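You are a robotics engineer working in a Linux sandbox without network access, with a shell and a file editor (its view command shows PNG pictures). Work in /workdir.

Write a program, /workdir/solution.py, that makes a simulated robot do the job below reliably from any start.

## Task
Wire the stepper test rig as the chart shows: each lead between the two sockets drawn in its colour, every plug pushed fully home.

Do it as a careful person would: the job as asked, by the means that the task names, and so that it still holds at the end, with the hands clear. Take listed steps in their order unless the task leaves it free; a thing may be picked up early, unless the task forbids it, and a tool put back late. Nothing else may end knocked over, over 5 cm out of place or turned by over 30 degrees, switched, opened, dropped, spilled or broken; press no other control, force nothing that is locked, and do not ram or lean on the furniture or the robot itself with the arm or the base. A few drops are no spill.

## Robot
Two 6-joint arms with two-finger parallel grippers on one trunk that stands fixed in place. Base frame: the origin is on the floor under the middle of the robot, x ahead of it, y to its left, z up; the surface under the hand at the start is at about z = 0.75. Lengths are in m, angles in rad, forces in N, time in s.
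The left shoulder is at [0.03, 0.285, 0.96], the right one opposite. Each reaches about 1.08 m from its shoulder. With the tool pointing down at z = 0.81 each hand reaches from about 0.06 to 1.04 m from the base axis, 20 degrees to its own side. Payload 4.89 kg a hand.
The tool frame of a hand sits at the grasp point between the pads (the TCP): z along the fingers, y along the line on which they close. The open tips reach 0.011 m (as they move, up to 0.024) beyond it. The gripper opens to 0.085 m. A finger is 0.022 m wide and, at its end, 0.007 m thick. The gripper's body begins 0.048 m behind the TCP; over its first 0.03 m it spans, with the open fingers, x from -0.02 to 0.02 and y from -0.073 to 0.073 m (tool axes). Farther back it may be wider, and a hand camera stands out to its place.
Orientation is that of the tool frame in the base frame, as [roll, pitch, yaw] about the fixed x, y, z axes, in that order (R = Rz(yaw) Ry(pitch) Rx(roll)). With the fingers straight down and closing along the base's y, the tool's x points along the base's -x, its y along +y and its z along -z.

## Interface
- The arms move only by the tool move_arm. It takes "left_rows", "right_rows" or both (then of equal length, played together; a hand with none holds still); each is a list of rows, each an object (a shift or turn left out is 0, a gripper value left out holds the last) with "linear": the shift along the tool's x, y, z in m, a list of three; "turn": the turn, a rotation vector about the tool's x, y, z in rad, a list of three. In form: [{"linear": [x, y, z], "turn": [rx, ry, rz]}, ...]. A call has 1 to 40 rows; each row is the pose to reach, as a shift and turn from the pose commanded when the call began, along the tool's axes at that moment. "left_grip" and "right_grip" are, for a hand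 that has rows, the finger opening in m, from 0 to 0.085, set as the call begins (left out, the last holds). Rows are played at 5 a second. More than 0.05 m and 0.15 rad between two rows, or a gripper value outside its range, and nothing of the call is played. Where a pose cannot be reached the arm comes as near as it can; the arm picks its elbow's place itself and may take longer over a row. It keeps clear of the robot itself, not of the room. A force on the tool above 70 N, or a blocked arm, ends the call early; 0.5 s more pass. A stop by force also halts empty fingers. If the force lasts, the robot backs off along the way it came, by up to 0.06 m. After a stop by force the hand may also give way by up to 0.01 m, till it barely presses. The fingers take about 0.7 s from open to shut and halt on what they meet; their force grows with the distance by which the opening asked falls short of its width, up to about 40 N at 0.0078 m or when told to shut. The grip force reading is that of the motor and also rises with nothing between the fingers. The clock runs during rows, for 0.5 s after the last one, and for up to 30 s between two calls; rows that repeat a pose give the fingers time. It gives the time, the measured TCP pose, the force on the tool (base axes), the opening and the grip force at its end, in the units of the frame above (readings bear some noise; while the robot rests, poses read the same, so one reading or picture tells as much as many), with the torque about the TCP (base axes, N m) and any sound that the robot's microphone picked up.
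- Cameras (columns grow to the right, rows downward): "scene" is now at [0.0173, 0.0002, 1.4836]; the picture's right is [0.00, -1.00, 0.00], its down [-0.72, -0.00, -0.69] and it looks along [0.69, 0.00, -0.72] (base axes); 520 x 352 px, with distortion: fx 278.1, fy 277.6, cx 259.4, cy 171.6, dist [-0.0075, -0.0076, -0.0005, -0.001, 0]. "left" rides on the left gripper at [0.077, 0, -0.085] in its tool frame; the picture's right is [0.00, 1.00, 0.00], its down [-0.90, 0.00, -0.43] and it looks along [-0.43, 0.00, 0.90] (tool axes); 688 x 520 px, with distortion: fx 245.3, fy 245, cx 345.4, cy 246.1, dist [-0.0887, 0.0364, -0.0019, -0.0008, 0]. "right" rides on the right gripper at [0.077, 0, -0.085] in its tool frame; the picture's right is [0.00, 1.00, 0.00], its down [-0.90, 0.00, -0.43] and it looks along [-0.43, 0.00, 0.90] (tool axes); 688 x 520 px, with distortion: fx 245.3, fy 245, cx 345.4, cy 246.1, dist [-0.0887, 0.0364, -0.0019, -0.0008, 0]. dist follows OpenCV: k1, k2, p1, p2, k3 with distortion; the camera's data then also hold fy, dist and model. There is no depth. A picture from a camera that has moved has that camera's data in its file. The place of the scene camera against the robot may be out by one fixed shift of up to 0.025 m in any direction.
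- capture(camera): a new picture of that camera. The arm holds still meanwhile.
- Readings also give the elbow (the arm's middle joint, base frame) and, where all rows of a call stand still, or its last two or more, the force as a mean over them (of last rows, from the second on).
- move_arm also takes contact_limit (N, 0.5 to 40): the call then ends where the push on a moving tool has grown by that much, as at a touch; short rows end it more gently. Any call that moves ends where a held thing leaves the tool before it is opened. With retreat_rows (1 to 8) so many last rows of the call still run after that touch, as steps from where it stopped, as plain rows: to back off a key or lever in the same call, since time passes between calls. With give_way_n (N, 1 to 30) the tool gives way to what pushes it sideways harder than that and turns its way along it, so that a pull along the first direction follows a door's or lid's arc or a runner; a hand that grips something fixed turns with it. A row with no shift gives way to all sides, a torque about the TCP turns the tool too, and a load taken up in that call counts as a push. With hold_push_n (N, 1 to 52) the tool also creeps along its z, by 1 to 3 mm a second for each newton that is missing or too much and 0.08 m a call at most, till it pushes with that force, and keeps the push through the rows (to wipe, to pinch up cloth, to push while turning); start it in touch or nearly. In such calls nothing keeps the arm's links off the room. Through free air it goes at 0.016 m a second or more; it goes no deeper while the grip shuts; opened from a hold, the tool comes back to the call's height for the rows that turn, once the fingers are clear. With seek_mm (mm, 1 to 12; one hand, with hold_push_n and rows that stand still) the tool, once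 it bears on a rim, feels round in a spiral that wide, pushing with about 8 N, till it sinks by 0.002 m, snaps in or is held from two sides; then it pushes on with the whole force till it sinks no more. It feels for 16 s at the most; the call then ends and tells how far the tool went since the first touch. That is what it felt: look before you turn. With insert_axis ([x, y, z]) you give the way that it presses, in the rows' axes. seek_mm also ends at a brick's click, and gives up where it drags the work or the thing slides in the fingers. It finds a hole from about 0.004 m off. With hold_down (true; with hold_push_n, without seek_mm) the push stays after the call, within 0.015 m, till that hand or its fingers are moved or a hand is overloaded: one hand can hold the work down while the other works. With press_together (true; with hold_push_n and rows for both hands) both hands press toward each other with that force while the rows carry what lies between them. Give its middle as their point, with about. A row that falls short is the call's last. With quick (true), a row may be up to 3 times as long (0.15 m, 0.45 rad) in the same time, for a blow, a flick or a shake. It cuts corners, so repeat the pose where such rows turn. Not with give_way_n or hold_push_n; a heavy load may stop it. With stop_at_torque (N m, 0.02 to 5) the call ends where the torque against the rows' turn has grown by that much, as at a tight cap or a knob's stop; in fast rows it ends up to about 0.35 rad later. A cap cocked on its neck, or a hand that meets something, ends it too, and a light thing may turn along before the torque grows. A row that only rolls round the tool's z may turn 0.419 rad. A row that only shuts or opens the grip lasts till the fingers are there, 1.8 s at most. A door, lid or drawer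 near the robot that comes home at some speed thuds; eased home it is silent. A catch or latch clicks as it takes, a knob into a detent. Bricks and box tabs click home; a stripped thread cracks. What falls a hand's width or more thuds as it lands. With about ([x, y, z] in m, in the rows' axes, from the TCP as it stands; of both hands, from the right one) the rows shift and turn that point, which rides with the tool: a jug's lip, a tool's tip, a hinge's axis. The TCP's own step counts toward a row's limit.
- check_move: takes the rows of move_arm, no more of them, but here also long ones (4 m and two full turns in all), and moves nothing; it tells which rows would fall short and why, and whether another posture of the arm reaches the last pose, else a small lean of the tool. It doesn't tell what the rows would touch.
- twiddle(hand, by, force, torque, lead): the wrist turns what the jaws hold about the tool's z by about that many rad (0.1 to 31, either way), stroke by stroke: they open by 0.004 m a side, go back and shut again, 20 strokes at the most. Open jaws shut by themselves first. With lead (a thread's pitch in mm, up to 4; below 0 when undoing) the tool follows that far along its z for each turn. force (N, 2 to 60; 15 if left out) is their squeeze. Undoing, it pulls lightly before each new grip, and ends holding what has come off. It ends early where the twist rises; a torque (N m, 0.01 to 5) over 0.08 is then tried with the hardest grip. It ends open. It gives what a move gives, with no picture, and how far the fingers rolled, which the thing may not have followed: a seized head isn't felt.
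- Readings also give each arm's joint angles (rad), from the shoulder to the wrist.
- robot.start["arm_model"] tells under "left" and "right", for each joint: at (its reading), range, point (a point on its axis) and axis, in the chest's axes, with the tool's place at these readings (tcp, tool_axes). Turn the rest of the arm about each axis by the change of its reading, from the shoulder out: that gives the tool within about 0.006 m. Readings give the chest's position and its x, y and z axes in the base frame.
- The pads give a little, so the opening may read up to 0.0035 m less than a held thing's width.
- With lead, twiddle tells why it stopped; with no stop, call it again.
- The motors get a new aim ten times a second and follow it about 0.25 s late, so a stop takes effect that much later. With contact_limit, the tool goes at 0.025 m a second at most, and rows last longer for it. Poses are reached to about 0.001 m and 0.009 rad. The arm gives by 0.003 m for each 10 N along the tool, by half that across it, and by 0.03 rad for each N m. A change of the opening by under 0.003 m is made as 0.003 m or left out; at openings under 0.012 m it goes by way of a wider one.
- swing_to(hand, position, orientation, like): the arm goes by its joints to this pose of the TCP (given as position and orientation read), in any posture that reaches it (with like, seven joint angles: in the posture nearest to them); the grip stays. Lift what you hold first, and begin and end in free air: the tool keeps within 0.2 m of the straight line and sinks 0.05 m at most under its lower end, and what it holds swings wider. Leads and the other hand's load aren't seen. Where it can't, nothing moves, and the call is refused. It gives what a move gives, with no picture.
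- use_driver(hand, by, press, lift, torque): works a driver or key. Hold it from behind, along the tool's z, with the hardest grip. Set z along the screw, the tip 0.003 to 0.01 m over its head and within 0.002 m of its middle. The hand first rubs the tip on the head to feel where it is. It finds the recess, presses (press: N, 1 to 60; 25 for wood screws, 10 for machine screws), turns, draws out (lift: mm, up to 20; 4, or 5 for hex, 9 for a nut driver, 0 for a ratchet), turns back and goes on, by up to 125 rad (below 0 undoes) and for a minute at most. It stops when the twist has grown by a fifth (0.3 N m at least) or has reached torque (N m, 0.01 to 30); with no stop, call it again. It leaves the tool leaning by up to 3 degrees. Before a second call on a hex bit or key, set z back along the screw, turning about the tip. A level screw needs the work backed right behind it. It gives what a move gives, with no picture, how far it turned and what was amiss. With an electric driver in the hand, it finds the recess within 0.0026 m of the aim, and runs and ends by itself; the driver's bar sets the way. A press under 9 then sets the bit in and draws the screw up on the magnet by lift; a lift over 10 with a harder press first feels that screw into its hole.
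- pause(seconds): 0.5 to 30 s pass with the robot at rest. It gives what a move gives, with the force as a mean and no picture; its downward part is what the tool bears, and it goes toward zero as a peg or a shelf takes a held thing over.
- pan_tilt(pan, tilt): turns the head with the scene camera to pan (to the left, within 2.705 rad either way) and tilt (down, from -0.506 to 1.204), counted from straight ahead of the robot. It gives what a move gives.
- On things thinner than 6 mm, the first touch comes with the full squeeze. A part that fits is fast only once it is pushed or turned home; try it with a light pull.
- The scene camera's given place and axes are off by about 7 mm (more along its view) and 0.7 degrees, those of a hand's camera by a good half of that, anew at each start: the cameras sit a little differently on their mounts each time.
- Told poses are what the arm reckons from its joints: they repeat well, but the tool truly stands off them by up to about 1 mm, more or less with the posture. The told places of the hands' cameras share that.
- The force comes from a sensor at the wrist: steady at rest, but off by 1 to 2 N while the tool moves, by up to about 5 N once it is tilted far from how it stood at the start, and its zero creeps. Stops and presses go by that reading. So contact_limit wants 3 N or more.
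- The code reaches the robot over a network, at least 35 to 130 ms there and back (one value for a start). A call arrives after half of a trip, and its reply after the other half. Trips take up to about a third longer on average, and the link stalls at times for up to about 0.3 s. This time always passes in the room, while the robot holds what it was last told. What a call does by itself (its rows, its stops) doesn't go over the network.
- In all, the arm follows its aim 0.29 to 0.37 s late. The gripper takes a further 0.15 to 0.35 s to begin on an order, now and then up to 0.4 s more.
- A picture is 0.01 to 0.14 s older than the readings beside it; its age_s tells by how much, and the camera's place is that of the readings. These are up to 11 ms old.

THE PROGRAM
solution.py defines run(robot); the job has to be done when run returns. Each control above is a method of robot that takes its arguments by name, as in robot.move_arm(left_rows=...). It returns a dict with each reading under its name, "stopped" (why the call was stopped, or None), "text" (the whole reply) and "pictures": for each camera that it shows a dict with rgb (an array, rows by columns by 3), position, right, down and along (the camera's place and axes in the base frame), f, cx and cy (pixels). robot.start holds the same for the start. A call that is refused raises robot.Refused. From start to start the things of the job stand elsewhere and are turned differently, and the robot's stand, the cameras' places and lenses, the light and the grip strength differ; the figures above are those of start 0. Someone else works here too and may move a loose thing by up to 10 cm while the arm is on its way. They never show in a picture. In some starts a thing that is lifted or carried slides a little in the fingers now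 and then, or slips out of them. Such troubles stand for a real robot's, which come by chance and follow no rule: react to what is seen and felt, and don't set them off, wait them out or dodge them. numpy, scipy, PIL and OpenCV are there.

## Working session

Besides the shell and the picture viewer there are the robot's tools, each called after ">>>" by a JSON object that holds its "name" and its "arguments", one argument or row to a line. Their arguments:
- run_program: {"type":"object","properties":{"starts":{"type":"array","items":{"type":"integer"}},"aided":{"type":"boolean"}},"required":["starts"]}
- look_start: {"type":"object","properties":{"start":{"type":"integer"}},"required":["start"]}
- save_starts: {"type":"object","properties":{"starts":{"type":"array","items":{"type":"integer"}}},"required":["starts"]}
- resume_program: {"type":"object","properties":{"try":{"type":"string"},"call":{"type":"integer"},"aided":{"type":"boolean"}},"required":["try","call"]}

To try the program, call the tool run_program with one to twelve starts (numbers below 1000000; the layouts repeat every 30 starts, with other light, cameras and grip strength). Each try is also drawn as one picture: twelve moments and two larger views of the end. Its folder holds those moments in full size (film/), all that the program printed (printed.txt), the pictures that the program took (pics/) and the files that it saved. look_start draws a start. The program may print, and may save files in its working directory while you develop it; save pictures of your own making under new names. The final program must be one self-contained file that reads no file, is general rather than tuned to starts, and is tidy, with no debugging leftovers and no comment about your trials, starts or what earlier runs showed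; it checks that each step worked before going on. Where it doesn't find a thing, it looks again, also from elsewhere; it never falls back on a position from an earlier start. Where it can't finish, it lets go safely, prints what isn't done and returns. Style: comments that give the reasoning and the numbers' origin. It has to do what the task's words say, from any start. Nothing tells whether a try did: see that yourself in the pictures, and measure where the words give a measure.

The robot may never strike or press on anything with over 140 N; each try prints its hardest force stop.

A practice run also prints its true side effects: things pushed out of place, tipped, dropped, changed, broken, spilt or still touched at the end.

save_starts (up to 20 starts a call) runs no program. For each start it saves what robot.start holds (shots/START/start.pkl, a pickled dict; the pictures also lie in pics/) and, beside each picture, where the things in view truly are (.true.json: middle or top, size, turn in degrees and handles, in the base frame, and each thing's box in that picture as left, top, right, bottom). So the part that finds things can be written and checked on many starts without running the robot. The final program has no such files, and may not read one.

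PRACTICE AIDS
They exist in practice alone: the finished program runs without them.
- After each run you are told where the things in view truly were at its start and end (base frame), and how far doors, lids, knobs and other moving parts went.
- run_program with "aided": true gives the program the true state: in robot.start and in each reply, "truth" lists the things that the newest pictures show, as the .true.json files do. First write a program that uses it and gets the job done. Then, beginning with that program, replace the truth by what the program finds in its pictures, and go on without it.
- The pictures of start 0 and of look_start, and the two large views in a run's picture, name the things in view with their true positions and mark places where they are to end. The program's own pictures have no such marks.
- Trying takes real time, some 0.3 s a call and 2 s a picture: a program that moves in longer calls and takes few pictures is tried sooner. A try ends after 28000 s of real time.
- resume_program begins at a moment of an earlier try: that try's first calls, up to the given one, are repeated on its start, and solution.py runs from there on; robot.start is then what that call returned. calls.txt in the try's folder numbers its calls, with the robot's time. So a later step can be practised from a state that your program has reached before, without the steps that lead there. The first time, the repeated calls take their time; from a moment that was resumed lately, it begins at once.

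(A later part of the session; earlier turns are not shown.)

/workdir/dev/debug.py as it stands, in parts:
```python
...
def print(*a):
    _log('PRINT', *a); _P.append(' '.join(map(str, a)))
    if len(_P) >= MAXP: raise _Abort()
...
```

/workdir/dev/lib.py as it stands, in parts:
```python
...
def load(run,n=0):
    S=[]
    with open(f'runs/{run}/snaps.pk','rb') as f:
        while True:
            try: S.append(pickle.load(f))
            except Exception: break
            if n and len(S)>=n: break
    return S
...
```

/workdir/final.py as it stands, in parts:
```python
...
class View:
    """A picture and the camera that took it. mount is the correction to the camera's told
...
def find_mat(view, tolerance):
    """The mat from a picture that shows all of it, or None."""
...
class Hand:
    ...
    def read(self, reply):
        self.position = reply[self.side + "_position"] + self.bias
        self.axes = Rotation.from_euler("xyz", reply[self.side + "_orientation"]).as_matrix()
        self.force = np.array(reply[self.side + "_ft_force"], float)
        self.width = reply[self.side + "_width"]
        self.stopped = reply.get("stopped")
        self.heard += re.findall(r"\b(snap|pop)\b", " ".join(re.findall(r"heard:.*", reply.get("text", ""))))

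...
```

```bash
cd /workdir && cat src/p5*.py
```

```text
# ---------------------------------------------------------------- handling plugs

class Hold(namedtuple("Hold", "tilt behind above turn", defaults=[0.0])):
    """A hold on a plug: the hand's lean, how far the TCP is behind its middle and above it, and
    how far the hand is to be turned from the rig's heading when it puts the plug down."""

    def pose(self, middle, yaw):
        """The hand's pose with this yaw when the plug's middle is here."""
        return middle - self.behind * heading(yaw) + self.above * UP, tool_axes(yaw, self.tilt)


# Beyond the usual leans the TCP shifts, so that the pads still meet the middle of the body.
HOLDS = [Hold(tilt, GRASP_BEHIND + GRASP_ABOVE * (np.tan(tilt) - np.tan(np.clip(tilt, 0, TILT))), GRASP_ABOVE)
         for tilt in TILTS]


def first_found(attempts, what):
    for result in attempts:
        if result is not None:
            return result
    raise Trouble(f"cannot find {what}")


class Bench:
    """The robot at the bench: what it has measured there, and what it can do with one plug."""

    def __init__(self, robot):
        self.robot, self.hand = robot, Hand(robot, "right")
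        self.mat = self.rig = self.panel = self.hold = None
        self.chart = {}
        # How far to the left of their measured places the sockets turned out to be.
        self.felt = []
        # The force reading just before a push, and the places where a cord has been gripped.
        self.unloaded, self.tugged = np.zeros(3), []
        # Whether the held plug lay among other cords, which it might have picked up with it.
        self.entangled = False

    # ------------------------------------------------------------ looking

    def scene_views(self):
        yield View(self.robot.start["pictures"]["scene"])
        for pan, tilt in ((0.0, 0.8), (-0.4, 0.8), (0.4, 0.8), (0.0, 1.1), (0.0, 0.5)):
            self.robot.pan_tilt(pan=pan, tilt=tilt)
            yield View(self.robot.capture(camera="scene")["pictures"]["scene"])

    def survey(self):
        """Find the mat, read the chart, and measure the rig."""
        hand = self.hand
        # The right arm reaches every socket, so the left one only has to keep out of its way.
        Hand(self.robot, "left").travel((np.array([0.40, 0.62, 1.12]), tool_axes(0, 0)))
        self.mat = mat = first_found((find_mat(view, 0.06) for view in self.scene_views()), "the mat")
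        ahead, left = mat.axes
        # The rig stands about 0.2 m beyond the mat's middle, and the chart 0.2 m behind that.
        row = mat.middle + 0.19 * ahead + (SOCKET_Z - MAT_Z) * UP
        chart = mat.middle + 0.41 * ahead + 0.275 * UP
        shifts = ((0.0, 0.0), (0.03, 0.0), (0.03, 0.06), (0.03, -0.06), (0.08, 0.0))
        self.chart = first_found((read_chart(hand.look(camera_pose(
            chart + aside * left, mat.yaw, 0.84, 0.29 + back, 0.14))) for back, aside in shifts), "the chart")
        self.rig, hand.mount = first_found(
            (self.measure_rig(row + aside * left, 0.25 + back) for back, aside in shifts), "the sockets")
        above = [(mat.middle + 0.06 * ahead + height * UP, tool_axes(mat.yaw, 0)) for height in (0.26, 0.32)]
        self.mat = first_found((find_mat(hand.look(pose), 0.02) for pose in above), "the mat")
        self.panel = Panel(self.look_down(self.rig), self.rig)

    def measure_rig(self, row, distance):
        """The rig's pose and the camera's mount from a front view and five more, or None."""
        front = self.hand.look(camera_pose(row, self.mat.yaw, 0.73, distance, 0.21))
        rig = spot_rig(front)
        if rig is None:
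            return None
        # Views from both sides and from above, mirrored so that their errors cancel.
        others = [self.hand.look(camera_pose(rig.middle + aside * rig.left, rig.yaw + turn, tilt, 0.23, 0.21))
                  for aside, turn, tilt in ((-0.15, 0.55, 0.45), (-0.15, -0.55, 0.45), (0.0, 0.0, 0.25),
                                            (0.15, 0.55, 0.45), (0.15, -0.55, 0.45))]
        return calibrate([front] + others, rig)

    def look_down(self, rig, aside=0.0, height=0.27):
        return self.hand.look((rig.at(aside, 0.135, MAT_Z + height), tool_axes(rig.yaw, 0)), grip=OPENING)

    def table_plan(self, view, aside=0.0):
        """A plan of the table from the panel to its near edge."""
        return Plan(view, self.rig, self.mat, self.rig.at(aside, 0.19, MAT_Z), 0.19, 0.40, 0.001)

    def overview(self):
        """A plan of the whole mat. Rig and mat are both loose, so both are found anew."""
        rig = self.rig
        for _ in range(4):
            view = self.look_down(rig)
            rig, sure = self.panel.locate(view, rig)
            if sure:
                # Less than 1.5 mm is the noise of this measurement.
                if np.linalg.norm(rig.sockets - self.rig.sockets, axis=1).max() > 0.0015:
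                    self.rig = rig
                self.mat = find_mat(view, 0.012) or self.mat
                return self.table_plan(view)
        raise Trouble("cannot find the rig again")

    def loose_plugs(self, colour, count, plan):
        """Up to count loose plugs of this lead, from left to right. Those that the overview
        does not show are sought from nearer by, and doubtful ones are looked at closely."""
        plugs, tried = [], []
        for aside in (None, 0.0, 0.2, -0.2):
            if aside is not None:
                plan = self.table_plan(self.look_down(self.rig, aside, 0.18), aside)
            for plug in plan.plugs(colour, count + 1):
                if len(plugs) < count and all(np.linalg.norm(plug.middle - old.middle) > 0.012 for old in tried):
                    tried.append(plug)
                    if (plug.score > SURE and self.mat.bears(plug.middle)) or self.close_up(colour, plug)[0]:
                        plugs.append(plug)
            if len(plugs) == count:
                break
        return sorted(plugs, key=lambda plug: -self.rig.aside(plug.middle))

    def look_closely(self, point):
        """A fine plan of this place's surroundings, seen from as near as the arm gets."""
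        rig = self.rig
        poses = (camera_pose(point + part * (self.mat.middle - point), rig.yaw, tilt, 0.17, 0.30)
                 for part in (0.0, 0.2, 0.4, 0.6) for tilt in TILTS)
        # The hand itself stays 0.06 m from the panel.
        poses = ((position - rig.inward * max(0.06 - rig.before(position), 0), axes) for position, axes in poses)
        view = self.hand.look(first_found(filter(self.hand.reaches, poses), "a place to look from"))
        return Plan(view, rig, self.mat, point, 0.07, 0.07, 0.0005)

    def close_up(self, colour, expected):
        """This plug as a close look shows it, or None if that shows none there; and the fine plan."""
        plan = self.look_closely(expected.middle)
        plugs = [plug for plug in plan.plugs(colour, 2)
                 if plug.score > SURE and np.linalg.norm(plug.middle - expected.middle) < 0.015]
        return min(plugs, key=lambda plug: np.linalg.norm(plug.middle - expected.middle), default=None), plan

    # ------------------------------------------------------------ what the hand can do

    def possible(self, pose, slack=0.0):
        """Whether the arm reaches this pose with the hand 5 mm or more from the rig's boxes."""
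        points, margin = pose[0] + HAND_OUTLINE @ pose[1].T, 0.005 + slack
        inside = (self.rig.before(points) < margin) & (points[:, 2] < BOX_TOP_Z + margin) \
            & (abs(self.rig.aside(points)) < RIG_HALF_LENGTH + margin)
        return self.hand.reaches(pose, slack) and not inside.any()

    def wrist_turns(self, yaw):
        """For a plug or cord that points this way: the hand's yaw when it grips, and its turn from
        the rig's heading when it lets go. What points backward is gripped the wrong way round,
        and is then brought as near to facing the rig as the wrist allows."""
        askew = wrapped(yaw - self.rig.yaw)
        return (yaw, 0.0) if abs(askew) <= MOST_YAW else (yaw + np.pi, -np.sign(askew) * MOST_YAW)

    def hold_for(self, plug, target, slack=0.0):
        """The best hold that serves both where the plug lies and at its target, which is a
        socket's number or a place on the mat. None if there is none."""
        rig, to_socket = self.rig, isinstance(target, int)
        goal = rig.sockets[target] - BODY_HALF * rig.inward if to_socket else target
        yaw, turn = self.wrist_turns(plug.yaw)
        holds = (hold._replace(turn=turn) for hold in HOLDS
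                 if not to_socket or (hold.tilt >= LEAST_TILT and not turn))
        allowed = self.hand.reaches if to_socket else self.possible
        return next((hold for hold in holds if self.possible(hold.pose(plug.middle, yaw), slack)
                     and allowed(hold.pose(goal, rig.yaw + turn))), None)

    # ------------------------------------------------------------ picking up and laying down

    def held_middle(self, yaw):
        return self.hand.position + self.hold.behind * heading(yaw) - self.hold.above * UP

    def holds_plug(self):
        # The pads give by up to 3.5 mm, and from edge to edge the body measures 16.5 mm.
        return 0.0085 < self.hand.width < 0.0175

    def check_hold(self):
        if not self.holds_plug():
            raise Trouble("the plug is not in the fingers")

    def descend(self, pose, opening):
        """Bring the open fingers down to this pose, or as far as they go freely."""
        position, axes = pose
        # Down to 0.05 m above it, the fingertips are clear even of a plugged lead's cord.
        self.hand.travel((position + 0.07 * UP, axes), (position + 0.05 * UP, axes), grip=opening)
        self.hand.move(pose, contact_limit=6)

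    def pick(self, colour, expected, target):
        """Look closely at a loose plug, and take a hold on it that suits its target."""
        hand, (plug, plan) = self.hand, self.close_up(colour, expected)
        if plug is None:
            raise Trouble(f"the {colour} plug is not where it seemed to be")
        hold, (yaw, _) = self.hold_for(plug, target), self.wrist_turns(plug.yaw)
        if hold is None:
            raise Trouble(f"the hand cannot get at the {colour} plug")
        # The fingers come down off centre if need be, and centre the plug as they close.
        (left, right), clear = plan.finger_gaps(plug)
        self.descend(hold.pose(plug.middle + (left - right) / 2 * leftward(plug.yaw), yaw), left + right)
        offset = plug.middle - hand.position
        # A fingertip that stands on a cord still has half of the plug's height to grip.
        if -offset[2] > GRASP_ABOVE + 0.0045:
            raise Trouble("something lies under the fingers")
        hand.grip(0.0)
        self.check_hold()
        if 0.013 < hand.width < 0.016:
            raise Trouble("a cord is caught beside the plug")
        # Wider still is a plug that its cord has rolled onto an edge; its axis is higher for that.
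        rolled = max(hand.width / 2 - BODY_HALF_WIDTH, 0.0)
        self.hold = hold._replace(behind=offset @ heading(yaw), above=-offset[2] - rolled)
        self.entangled = not clear

    def carry(self, middle, lowest, partner=None):
        """Bring the held plug over to middle, turning it toward the rig and keeping it at the
        height lowest or more. Round a loose partner it swings in an arc like a skipping rope's,
        which lifts the cord over the neighbouring plugs instead of ploughing through them."""
        hand, rig = self.hand, self.rig
        yaw = rig.yaw + wrapped(np.arctan2(-hand.axes[1, 0], -hand.axes[0, 0]) - rig.yaw)
        final = rig.yaw + self.hold.turn
        start, poses = self.held_middle(yaw), []
        for part in np.linspace(0, 1, 6):
            point = start + part * (middle - start)
            point[2] = lowest
            if partner is not None:
                point[2] = max(lowest, partner[2] + np.sqrt(max(ARC ** 2 - np.sum((point - partner)[:2] ** 2), 0)))
            poses.append(self.hold.pose(point, yaw + part * (final - yaw)))
        # A cord that was caught and comes taut stops the hand before it can unplug anything.
        caution = {"contact_limit": 6} if self.entangled else {}
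        hand.travel(*poses, self.hold.pose(middle, final), step=0.03, **caution)
        self.check_hold()

    def let_go(self):
        """Open the fingers, and draw them off along their own length."""
        hand, self.hold = self.hand, None
        hand.grip(OPENING)
        hand.move(hand.shifted(-0.07 * hand.axes[:, 2]), step=0.025)

    def lay_down(self, middle):
        self.carry(middle + 0.012 * UP, middle[2] + 0.03)
        self.hand.move(self.hold.pose(middle, self.rig.yaw + self.hold.turn), contact_limit=6)
        self.let_go()

    def cord_hold(self, plan, colour, near, end):
        """A point of this cord close to near, its heading there toward its end, and the hold for
        it. A place that was gripped before has not helped, and is passed over. So is any within
        0.06 m of the panel, where the fingers would come down on the plugs that are home."""
        # Upright fingers pinch a thin cord best.
        holds = [Hold(tilt, 0.0, GRASP_ABOVE) for tilt in sorted(TILTS, key=abs)]
        for middle, yaw in plan.cord_holds(colour, near):
            untried = all(np.linalg.norm(middle - old) > 0.015 for old in self.tugged[-3:])
            if untried and self.rig.before(middle) > 0.06:
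                yaw += np.pi * ((end - middle) @ heading(yaw) < 0)
                for hold in holds:
                    if self.possible(hold.pose(middle, self.wrist_turns(yaw)[0]), SLACK):
                        return middle, yaw, hold
        raise Trouble(f"the hand cannot get at the {colour} cord")

    def tug(self, colour, plan, end, near, place):
        """Lift a plug that cannot be gripped by its cord, so that it dangles, and trail it down
        at place. end is where the plug is, and near where the cord is best gripped."""
        hand = self.hand
        spot, _, _ = self.cord_hold(plan, colour, near, end)
        try:
            middle, yaw, hold = self.cord_hold(self.look_closely(spot), colour, spot, end)
        finally:
            self.tugged.append(spot)
        first, turn = self.wrist_turns(yaw)
        # The fingertips go down till they touch, and then just clear of the ground.
        self.descend(hold.pose(middle - 0.008 * UP, first), NARROW_OPENING)
        hand.move(hand.shifted(0.0015 * UP))
        hand.grip(0.0)
        # The pads give so much that the 4 mm cord can read under 1 mm; two cords read 7 mm or more.
        if not 0.0004 < hand.width < 0.007:
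            raise Trouble(f"the {colour} cord is not in the fingers")
        final, length = self.rig.yaw + turn, min(np.linalg.norm(end - middle), 0.1)
        dangling, trailed = (length + 0.04) * UP, place - length * heading(final + yaw - first) + 0.008 * UP
        # A cord that comes taut stops the hand before it can pull a plug out of its socket.
        gently = {"step": 0.02, "contact_limit": 5}
        if not hand.move(hold.pose(middle + dangling, first), hold.pose(place + dangling, self.rig.yaw),
                         hold.pose(trailed, final), **gently):
            # Most likely another lead lies over this one, so it is drawn out from under that.
            hand.move(hand.shifted((trailed[2] + hold.above - hand.position[2]) * UP), **gently)
            hand.move(hold.pose(trailed, final), **gently)
        self.let_go()

    # ------------------------------------------------------------ plugging in

    def mouth(self, socket):
        """Where a plug's middle is when its pin is about to enter this socket."""
        return self.rig.at(SOCKET_LEFT[socket] + np.median(self.felt[-5:] or [0.0]), TIP, SOCKET_Z)

    def depth(self):
        """How far the held plug's pin has gone past the sockets' mouths."""
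        return TIP - self.rig.before(self.held_middle(self.rig.yaw))

    def at_depth(self, depth):
        """The hand's pose when it has moved straight in or out to this depth."""
        return self.hand.shifted((depth - self.depth()) * self.rig.inward)

    def unload(self):
        """Take the push off the arm, or the fingers would spring against the panel when they open."""
        load = (self.unloaded - self.hand.force) @ self.rig.inward
        if load > 3:
            self.hand.move(self.at_depth(self.depth() - load / STIFFNESS))

    def push(self, depth, limit):
        """Push the held plug toward this depth until the force has grown by limit."""
        self.hand.move(self.at_depth(depth), step=0.004, contact_limit=limit)
        self.unload()

    def rock(self):
        """Ease in a plug that points down and so has stuck: raise its nose by 0.15 rad and lower
        it again, turning about the pin's tip and pushing all the while."""
        hand, rig = self.hand, self.rig
        tip = self.held_middle(rig.yaw) + TIP * rig.inward - hand.position
        rows = [{"turn": (-0.03 * steps * rig.left @ hand.axes).tolist()}
                for steps in (1, 2, 3, 4, 5, 4, 3, 2, 1, 0)]
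        hand.play(rows, about=(tip @ hand.axes).tolist(), hold_push_n=12,
                  insert_axis=(rig.inward @ hand.axes).tolist())
        self.unload()

    def regrip(self):
        """A plug that has scraped over the rim sits askew in the fingers, and jams. Let go of it,
        so that the socket straightens it, and take it again with the hand right in line."""
        hand, rig = self.hand, self.rig
        hand.grip(NARROW_OPENING)
        self.hold = self.hold._replace(above=GRASP_ABOVE)
        # A move that begins under load can end 2 mm off; a second one takes that out.
        for _ in range(2):
            hand.move(hand.shifted((SOCKET_Z + GRASP_ABOVE - hand.position[2]) * UP))
        hand.grip(0.0)
        self.check_hold()
        # Across its length the hand is twice as stiff.
        hand.move(hand.shifted((hand.force - self.unloaded) @ rig.left / (2 * STIFFNESS) * rig.left))

    def measure_slide(self):
        """How far the plug has slid back in the fingers. It is drawn away from the socket until
        its pin shows against the blank panel below."""
        view = self.hand.look(self.at_depth(-0.036), step=0.02)
        root, tip = pin_error(view, self.held_middle(self.rig.yaw), self.rig.yaw)
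        # Each degree that the plug has tipped nose up makes its pin look 0.5 mm longer. From 5
        # degrees on, feeling for the hole would only turn it over in the fingers.
        if tip - root > 0.0025 or abs(root) > 0.006:
            raise Trouble("the plug has shifted in the fingers")
        return max(-root, 0.0)

    def enter(self):
        """Push the pin about half way into the socket before it. False if it finds no way in."""
        hand, rig = self.hand, self.rig
        # In line, the pin slides in with 4 to 8 N; more than that means it has met the rim.
        self.push(0.011, 9)
        rim = self.depth()
        if rim > 0.007:
            return True
        # The depth at which the pin's tip truly passes the panel's face.
        face = min(rim, self.measure_slide())
        hand.travel(self.at_depth(rim - 0.002), step=0.01)
        hand.play([{"linear": [0.0, 0.0, 0.0]}] * 2, hold_push_n=11, seek_mm=5,
                  insert_axis=(rig.inward @ hand.axes).tolist())
        # The feeling stops by itself when the pin sinks in.
        if not hand.stopped:
            return False
        if self.depth() < face + 0.009 and self.held_middle(rig.yaw)[2] > SOCKET_Z:
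            self.rock()
        # The socket bears the plug only once 8 mm of the pin are in it. If the hand has gone
        # farther than the pin is long, the plug has given way in the fingers.
        if not 0.008 < self.depth() - face < PIN:
            return False
        self.regrip()
        return True

    def plug_in(self, socket, partner):
        hand, rig = self.hand, self.rig
        # The cord's drag makes the pin droop by about half a millimetre.
        aim = self.mouth(socket) + 0.0006 * UP
        # The plug passes over those already home, and comes down 12 mm short of the panel.
        self.carry(aim - 0.012 * rig.inward, SOCKET_Z + 0.035, partner)
        # A long move ends up to 1 mm off; two short ones take that out.
        for short in (0.008, 0.004):
            hand.travel(self.hold.pose(aim - short * rig.inward, rig.yaw))
        self.unloaded = hand.force
        hand.heard.clear()
        entered = self.enter()
        # It snaps home at about 14 N. From about 22 N on the whole rig begins to slide.
        for limit in (19, 21, 25):
            if "snap" in hand.heard or not entered:
                break
            if limit > 19:
                self.regrip()
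            self.push(PIN + 0.008, limit)
        if "snap" not in hand.heard:
            hand.move(self.at_depth(min(self.depth(), -0.010)), step=0.01)
            raise Trouble(f"the plug did not go into {SOCKET_NAMES[socket]}")
        self.felt.append(rig.aside(hand.position) - SOCKET_LEFT[socket])
        self.let_go()

    def seated(self, socket):
        """Whether there is a plug in this socket that is fully home, once it has been pushed
        harder than it takes to snap in. One that gives is gripped and pushed again."""
        hand, rig = self.hand, self.rig
        home = self.mouth(socket) + PIN * rig.inward
        hold = first_found((hold for hold in HOLDS if hand.reaches(hold.pose(home, rig.yaw))),
                           "a way to the socket")
        # Gripped 3 mm farther back than usual, so that the fingers cannot bear on the panel.
        hold = hold._replace(behind=hold.behind + 0.003)
        firm = False
        for _ in range(3):
            self.descend(hold.pose(home, rig.yaw), OPENING)
            self.unloaded = hand.force
            hand.grip(0.0)
            if self.holds_plug():
                self.hold = hold
                before = self.depth()
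                self.push(before + 18 / STIFFNESS, 19)
                firm = self.depth() - before < 0.0025
            present = self.holds_plug()
            self.let_go()
            if firm or not present:
                break
        return firm
```

```bash
cd /workdir && cat src/p6*.py
```

```text
# ---------------------------------------------------------------- the job

# A plug goes to its target, a socket's number or a place on the mat. other is where the lead's
# other end is, if known. plug is None if it cannot be made out.
Move = namedtuple("Move", "colour plug target other")


class Job(Bench):
    """Which plug goes where, and when."""

    def __init__(self, robot):
        super().__init__(robot)
        self.home = set()
        # For each lead: its failed moves since the last good one, and how often it has made way.
        self.misses, self.made_way = Counter(), Counter()

    def empty(self, colour):
        return [socket for socket in self.chart[colour] if socket not in self.home]

    def other_end(self, colour, plug, plugs):
        """Where the lead's other plug is, loose or home, or None."""
        ends = [other.middle for other in plugs if other is not plug] \
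            + [self.rig.sockets[socket] - BODY_HALF * self.rig.inward for socket in self.chart[colour]
               if socket in self.home]
        return ends[0] if ends else None

    def back_row(self, aside):
        """How far before the panel the back row is at this offset. It stays 0.035 m inside the
        mat's near edge, so that the plugs outweigh the loop of cord that hangs over the table's."""
        return BACK_ROW - max(0.035 - MAT_SIZE[0] / 2 - self.mat.offset(self.rig.at(aside, BACK_ROW, MAT_Z))[0], 0)

    def free_places(self, plan, colour, aside, before, other):
        """Places on the mat where this lead's plug would have room and its cord would reach,
        the nearest to the given one first."""
        rig = self.rig
        places = np.array([rig.at(left, self.back_row(left) - nearer, MAT_Z + BODY_HALF_WIDTH)
                           for left in aside + np.arange(-60, 61) * 0.01 for nearer in np.arange(14) * 0.01])
        clearance = plan.clearance(colour)
        room = np.minimum(*(plan.values(clearance, places - back * rig.inward) for back in (0.0, 0.02)))
        # A finger reaches 0.024 m from the plug's axis, and all of the body is to lie on the mat.
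        good = (room > 0.024) & (abs(self.mat.offset(places)) < MAT_SIZE / 2 - 0.008).all(1)
        if other is not None:
            apart = np.linalg.norm(places - other, axis=1)
            good &= (apart > 0.035) & (apart < SPAN - 0.04)
        # More room is worth a little distance, for plugs are often turned after they are laid.
        cost = np.hypot(rig.aside(places) - aside, rig.before(places) - before) + 0.5 * np.maximum(0.05 - room, 0)
        return places[good][np.argsort(cost[good])]

    def shift(self, plan, colour, plug, other, aside, before, suits):
        """The move that lays a plug at the free place nearest to the given one that suits, or None.
        It stays on its own side of a loose partner, with room for a finger between the two."""
        rig, places = self.rig, self.free_places(plan, colour, aside, before, other)
        if len(self.empty(colour)) == 2 and other is not None:
            places = places[(places - other) @ rig.left * np.sign((plug.middle - other) @ rig.left) > 0.032]
        return next((Move(colour, plug, place, other) for place in places
                     if suits(place) and self.hold_for(plug, place, SLACK)), None)

    def draw_back(self, plan, colour, plug, other, before):
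        """The move that takes a plug farther from the panel, within its lane across the mat."""
        rig, now = self.rig, self.rig.before(plug.middle)
        aside = rig.aside(plug.middle - (before - now) * self.mat.axes[0])
        return self.shift(plan, colour, plug, other, aside, before,
                          lambda place: rig.before(place) > now + 0.02 and abs(rig.aside(place) - aside) < 0.025)

    def make_way(self, colour, plan):
        """Moves that draw back the loose plugs which this lead would hang over."""
        rig, ends = self.rig, SOCKET_LEFT[list(self.chart[colour])]
        for lead in self.chart:
            if lead == colour or not self.empty(lead) or self.made_way[lead] >= 7:
                continue
            plugs = sorted(plan.plugs(lead, len(self.empty(lead))), key=lambda plug: rig.before(plug.middle))
            if not any(ends.min() - 0.035 < rig.aside(plug.middle) < ends.max() + 0.035 for plug in plugs):
                continue
            for plug in plugs:
                row = self.back_row(rig.aside(plug.middle))
                if rig.before(plug.middle) < row - 0.03:
                    yield self.draw_back(plan, lead, plug, self.other_end(lead, plug, plugs),
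                                         min(row, rig.before(plugs[-1].middle) + BACK_STEP))

    def make_ready(self, plan, colour, plug, other, socket):
        """The move to a place from which the hand can take this plug on to its socket."""
        rig = self.rig
        return self.shift(plan, colour, plug, other, rig.aside(plug.middle), max(rig.before(plug.middle), 0.15),
                          lambda place: self.hold_for(Plug(place, rig.yaw, 1.0), socket, 3 * SLACK))

    def moves_for_one(self, colour, plan, plug):
        socket, other = self.empty(colour)[0], self.other_end(colour, plug, [])
        if self.hold_for(plug, socket, SLACK):
            yield Move(colour, plug, socket, other)
        yield self.make_ready(plan, colour, plug, other, socket)
        yield Move(colour, plug, None, other)

    def moves_for_two(self, colour, plan, plugs):
        """The lead keeps its U shape throughout: its left plug stays on the left and goes into
        the left socket, for a cord that is crossed over kinks up and shoves its neighbours."""
        rig, sockets = self.rig, self.empty(colour)
        others = [plugs[1].middle, plugs[0].middle]
        asides, wanted = [rig.aside(plug.middle) for plug in plugs], SOCKET_LEFT[sockets]
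        # For each plug, if it went in now: how far it would be from the other, and on which side.
        spans = [np.linalg.norm(rig.sockets[sockets[i]] - BODY_HALF * rig.inward - others[i]) for i in (0, 1)]
        uncrossed = [wanted[0] - asides[1] > 0.04, asides[0] - wanted[1] > 0.04]
        ready = [self.hold_for(plugs[i], sockets[i], SLACK) for i in (0, 1)]
        for i in np.argsort(spans):
            if uncrossed[i] and spans[i] < SPAN and ready[i]:
                # The other plug will be turned sideways, and then needs room for the hand's width.
                if rig.before(others[i]) < 0.10:
                    yield self.draw_back(plan, colour, plugs[1 - i], plugs[i].middle, 0.125)
                yield Move(colour, plugs[i], sockets[i], others[i])
        # Too far: walk. The leading plug steps ahead, if possible past the other's socket; when
        # it can get no farther, the trailing one closes up.
        way = np.sign(wanted.mean() - np.mean(asides))
        lead, trail = (0, 1) if way > 0 else (1, 0)
        goal = way * min(way * wanted[trail] + 0.07, way * asides[trail] + STRIDE)
        for i, aside in ((lead, goal), (trail, asides[lead] - way * 0.07)):
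            if way * (aside - asides[i]) > 0.05:
                yield self.shift(plan, colour, plugs[i], others[i], aside, BACK_ROW,
                                 lambda place: way * (rig.aside(place) - asides[i]) > 0.04)
        for i in (lead, trail):
            if not ready[i]:
                yield self.make_ready(plan, colour, plugs[i], others[i], sockets[i])
        # No room to walk: the leading plug goes in and draws the other after it.
        yield Move(colour, plugs[lead], sockets[lead] if ready[lead] else None, others[lead])

    def next_move(self, colour, plan):
        """The best move that brings this lead on. Where a plug cannot be gripped, the move's
        target is None."""
        count = len(self.empty(colour))
        move = next(filter(None, self.make_way(colour, plan)), None) if count == 2 else None
        if move:
            self.made_way[move.colour] += 1
            return move
        plugs = self.loose_plugs(colour, count, plan)
        if len(plugs) < count:
            return Move(colour, None, None, self.other_end(colour, None, plugs))
        return next(filter(None, self.moves_for_two(colour, plan, plugs) if count == 2
                           else self.moves_for_one(colour, plan, plugs[0])))

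    def spare_place(self, plan, move, end):
        """A free place for a plug that is now at end, in the middle of the mat's depth and within
        reach of the hand as it is held."""
        rig, hold = self.rig, self.hold or HOLDS[0]
        places = [*self.free_places(plan, move.colour, rig.aside(end), 0.18, move.other),
                  *(self.mat.resting(rig.at(part * rig.aside(end), 0.15, MAT_Z)) for part in (1.0, 0.7, 0.4))]
        return first_found((place for place in places if self.possible(hold.pose(place, rig.yaw), SLACK)),
                           "a place to lay the plug")

    def perform(self, move, plan):
        colour, plug, target, other = move
        if plug is None:
            end = plan.stray_end(colour, other)
            self.tug(colour, plan, end, end, self.spare_place(plan, move, end))
        elif target is None or self.misses[colour] >= 2:
            self.tug(colour, plan, plug.middle, plug.middle - TIP * heading(plug.yaw),
                     self.spare_place(plan, move, plug.middle))
        elif isinstance(target, int):
            self.pick(colour, plug, target)
            try:
                self.plug_in(target, other if len(self.empty(colour)) == 2 else None)
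            except Trouble:
                if self.holds_plug():
                    self.lay_down(self.spare_place(plan, move, self.rig.sockets[target]))
                raise
            self.home.add(target)
        else:
            self.pick(colour, plug, target)
            self.lay_down(target)

    def wire(self, colour):
        """Move plugs until both of this lead's are home, or too much has gone wrong."""
        troubles = 0
        for _ in range(25):
            if not self.empty(colour) or troubles >= 8:
                return
            lead = colour
            try:
                plan = self.overview()
                move = self.next_move(colour, plan)
                lead = move.colour
                self.perform(move, plan)
                self.misses[lead] = 0
            except Trouble as trouble:
                print(f"{lead} lead: {trouble}")
                troubles += 1
                # Two tries at the plug, then two at its cord, and so on in turn.
                self.misses[lead] = (self.misses[lead] + 1) % 4
                self.let_go()

    def order(self):
        """The leads from the middle of the mat outward, for the outer ones walk through the
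        lanes that the inner ones leave. Of two equally far out, the one nearer its sockets."""
        plan = self.overview()
        asides = {colour: np.mean([self.rig.aside(plug.middle) for plug in plan.plugs(colour, 2)] or [1.0])
                  for colour in self.chart}
        lanes = sorted(asides, key=asides.get)
        way = {colour: abs(SOCKET_LEFT[list(self.chart[colour])].mean() - asides[colour]) for colour in lanes}
        return sorted(lanes, key=lambda colour: (abs(2 * lanes.index(colour) + 1 - len(lanes)), way[colour]))

    def inspect(self):
        """Try every plug by hand, since handling one lead can pull at another."""
        self.overview()
        for socket in sorted(self.home):
            if not self.seated(socket):
                print(f"no plug is home in {SOCKET_NAMES[socket]} any more")
                self.home.remove(socket)

    def work(self):
        self.survey()
        order = self.order()
        for _ in range(3):
            for colour in 2 * order:
                self.wire(colour)
            self.inspect()
            if len(self.home) == len(SOCKET_NAMES):
                break


def run(robot):
    job = Job(robot)
    try:
        job.work()
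    except Trouble as trouble:
        print(f"Giving up: {trouble}.")
    job.let_go()
    missing = [name for socket, name in enumerate(SOCKET_NAMES) if socket not in job.home]
    print("Not done: no plug is home in " + ", ".join(missing) + "." if missing else "All seven leads are home.")
```

```bash
cd /workdir && cat > /tmp/q.py <<'E'
exec(open('dev/lib.py').read())
V=[View(pickle.load(open(r+'/start.pkl','rb'))['pictures']['scene']) for r in sorted(glob.glob('shots/*'))]
print(len(V), sum(find_mat(v,0.06) is None for v in V))
E
python3 /tmp/q.py; cmp final.py solution.py && echo clean; grep -n -i -E "start [0-9]|trial|debug|run [0-9]|open\(|truth" solution.py; python3 -m pyflakes solution.py 2>&1 | head; cp -r src src_v5
```

```text
170 0
clean
python3.13: No module named pyflakes
```

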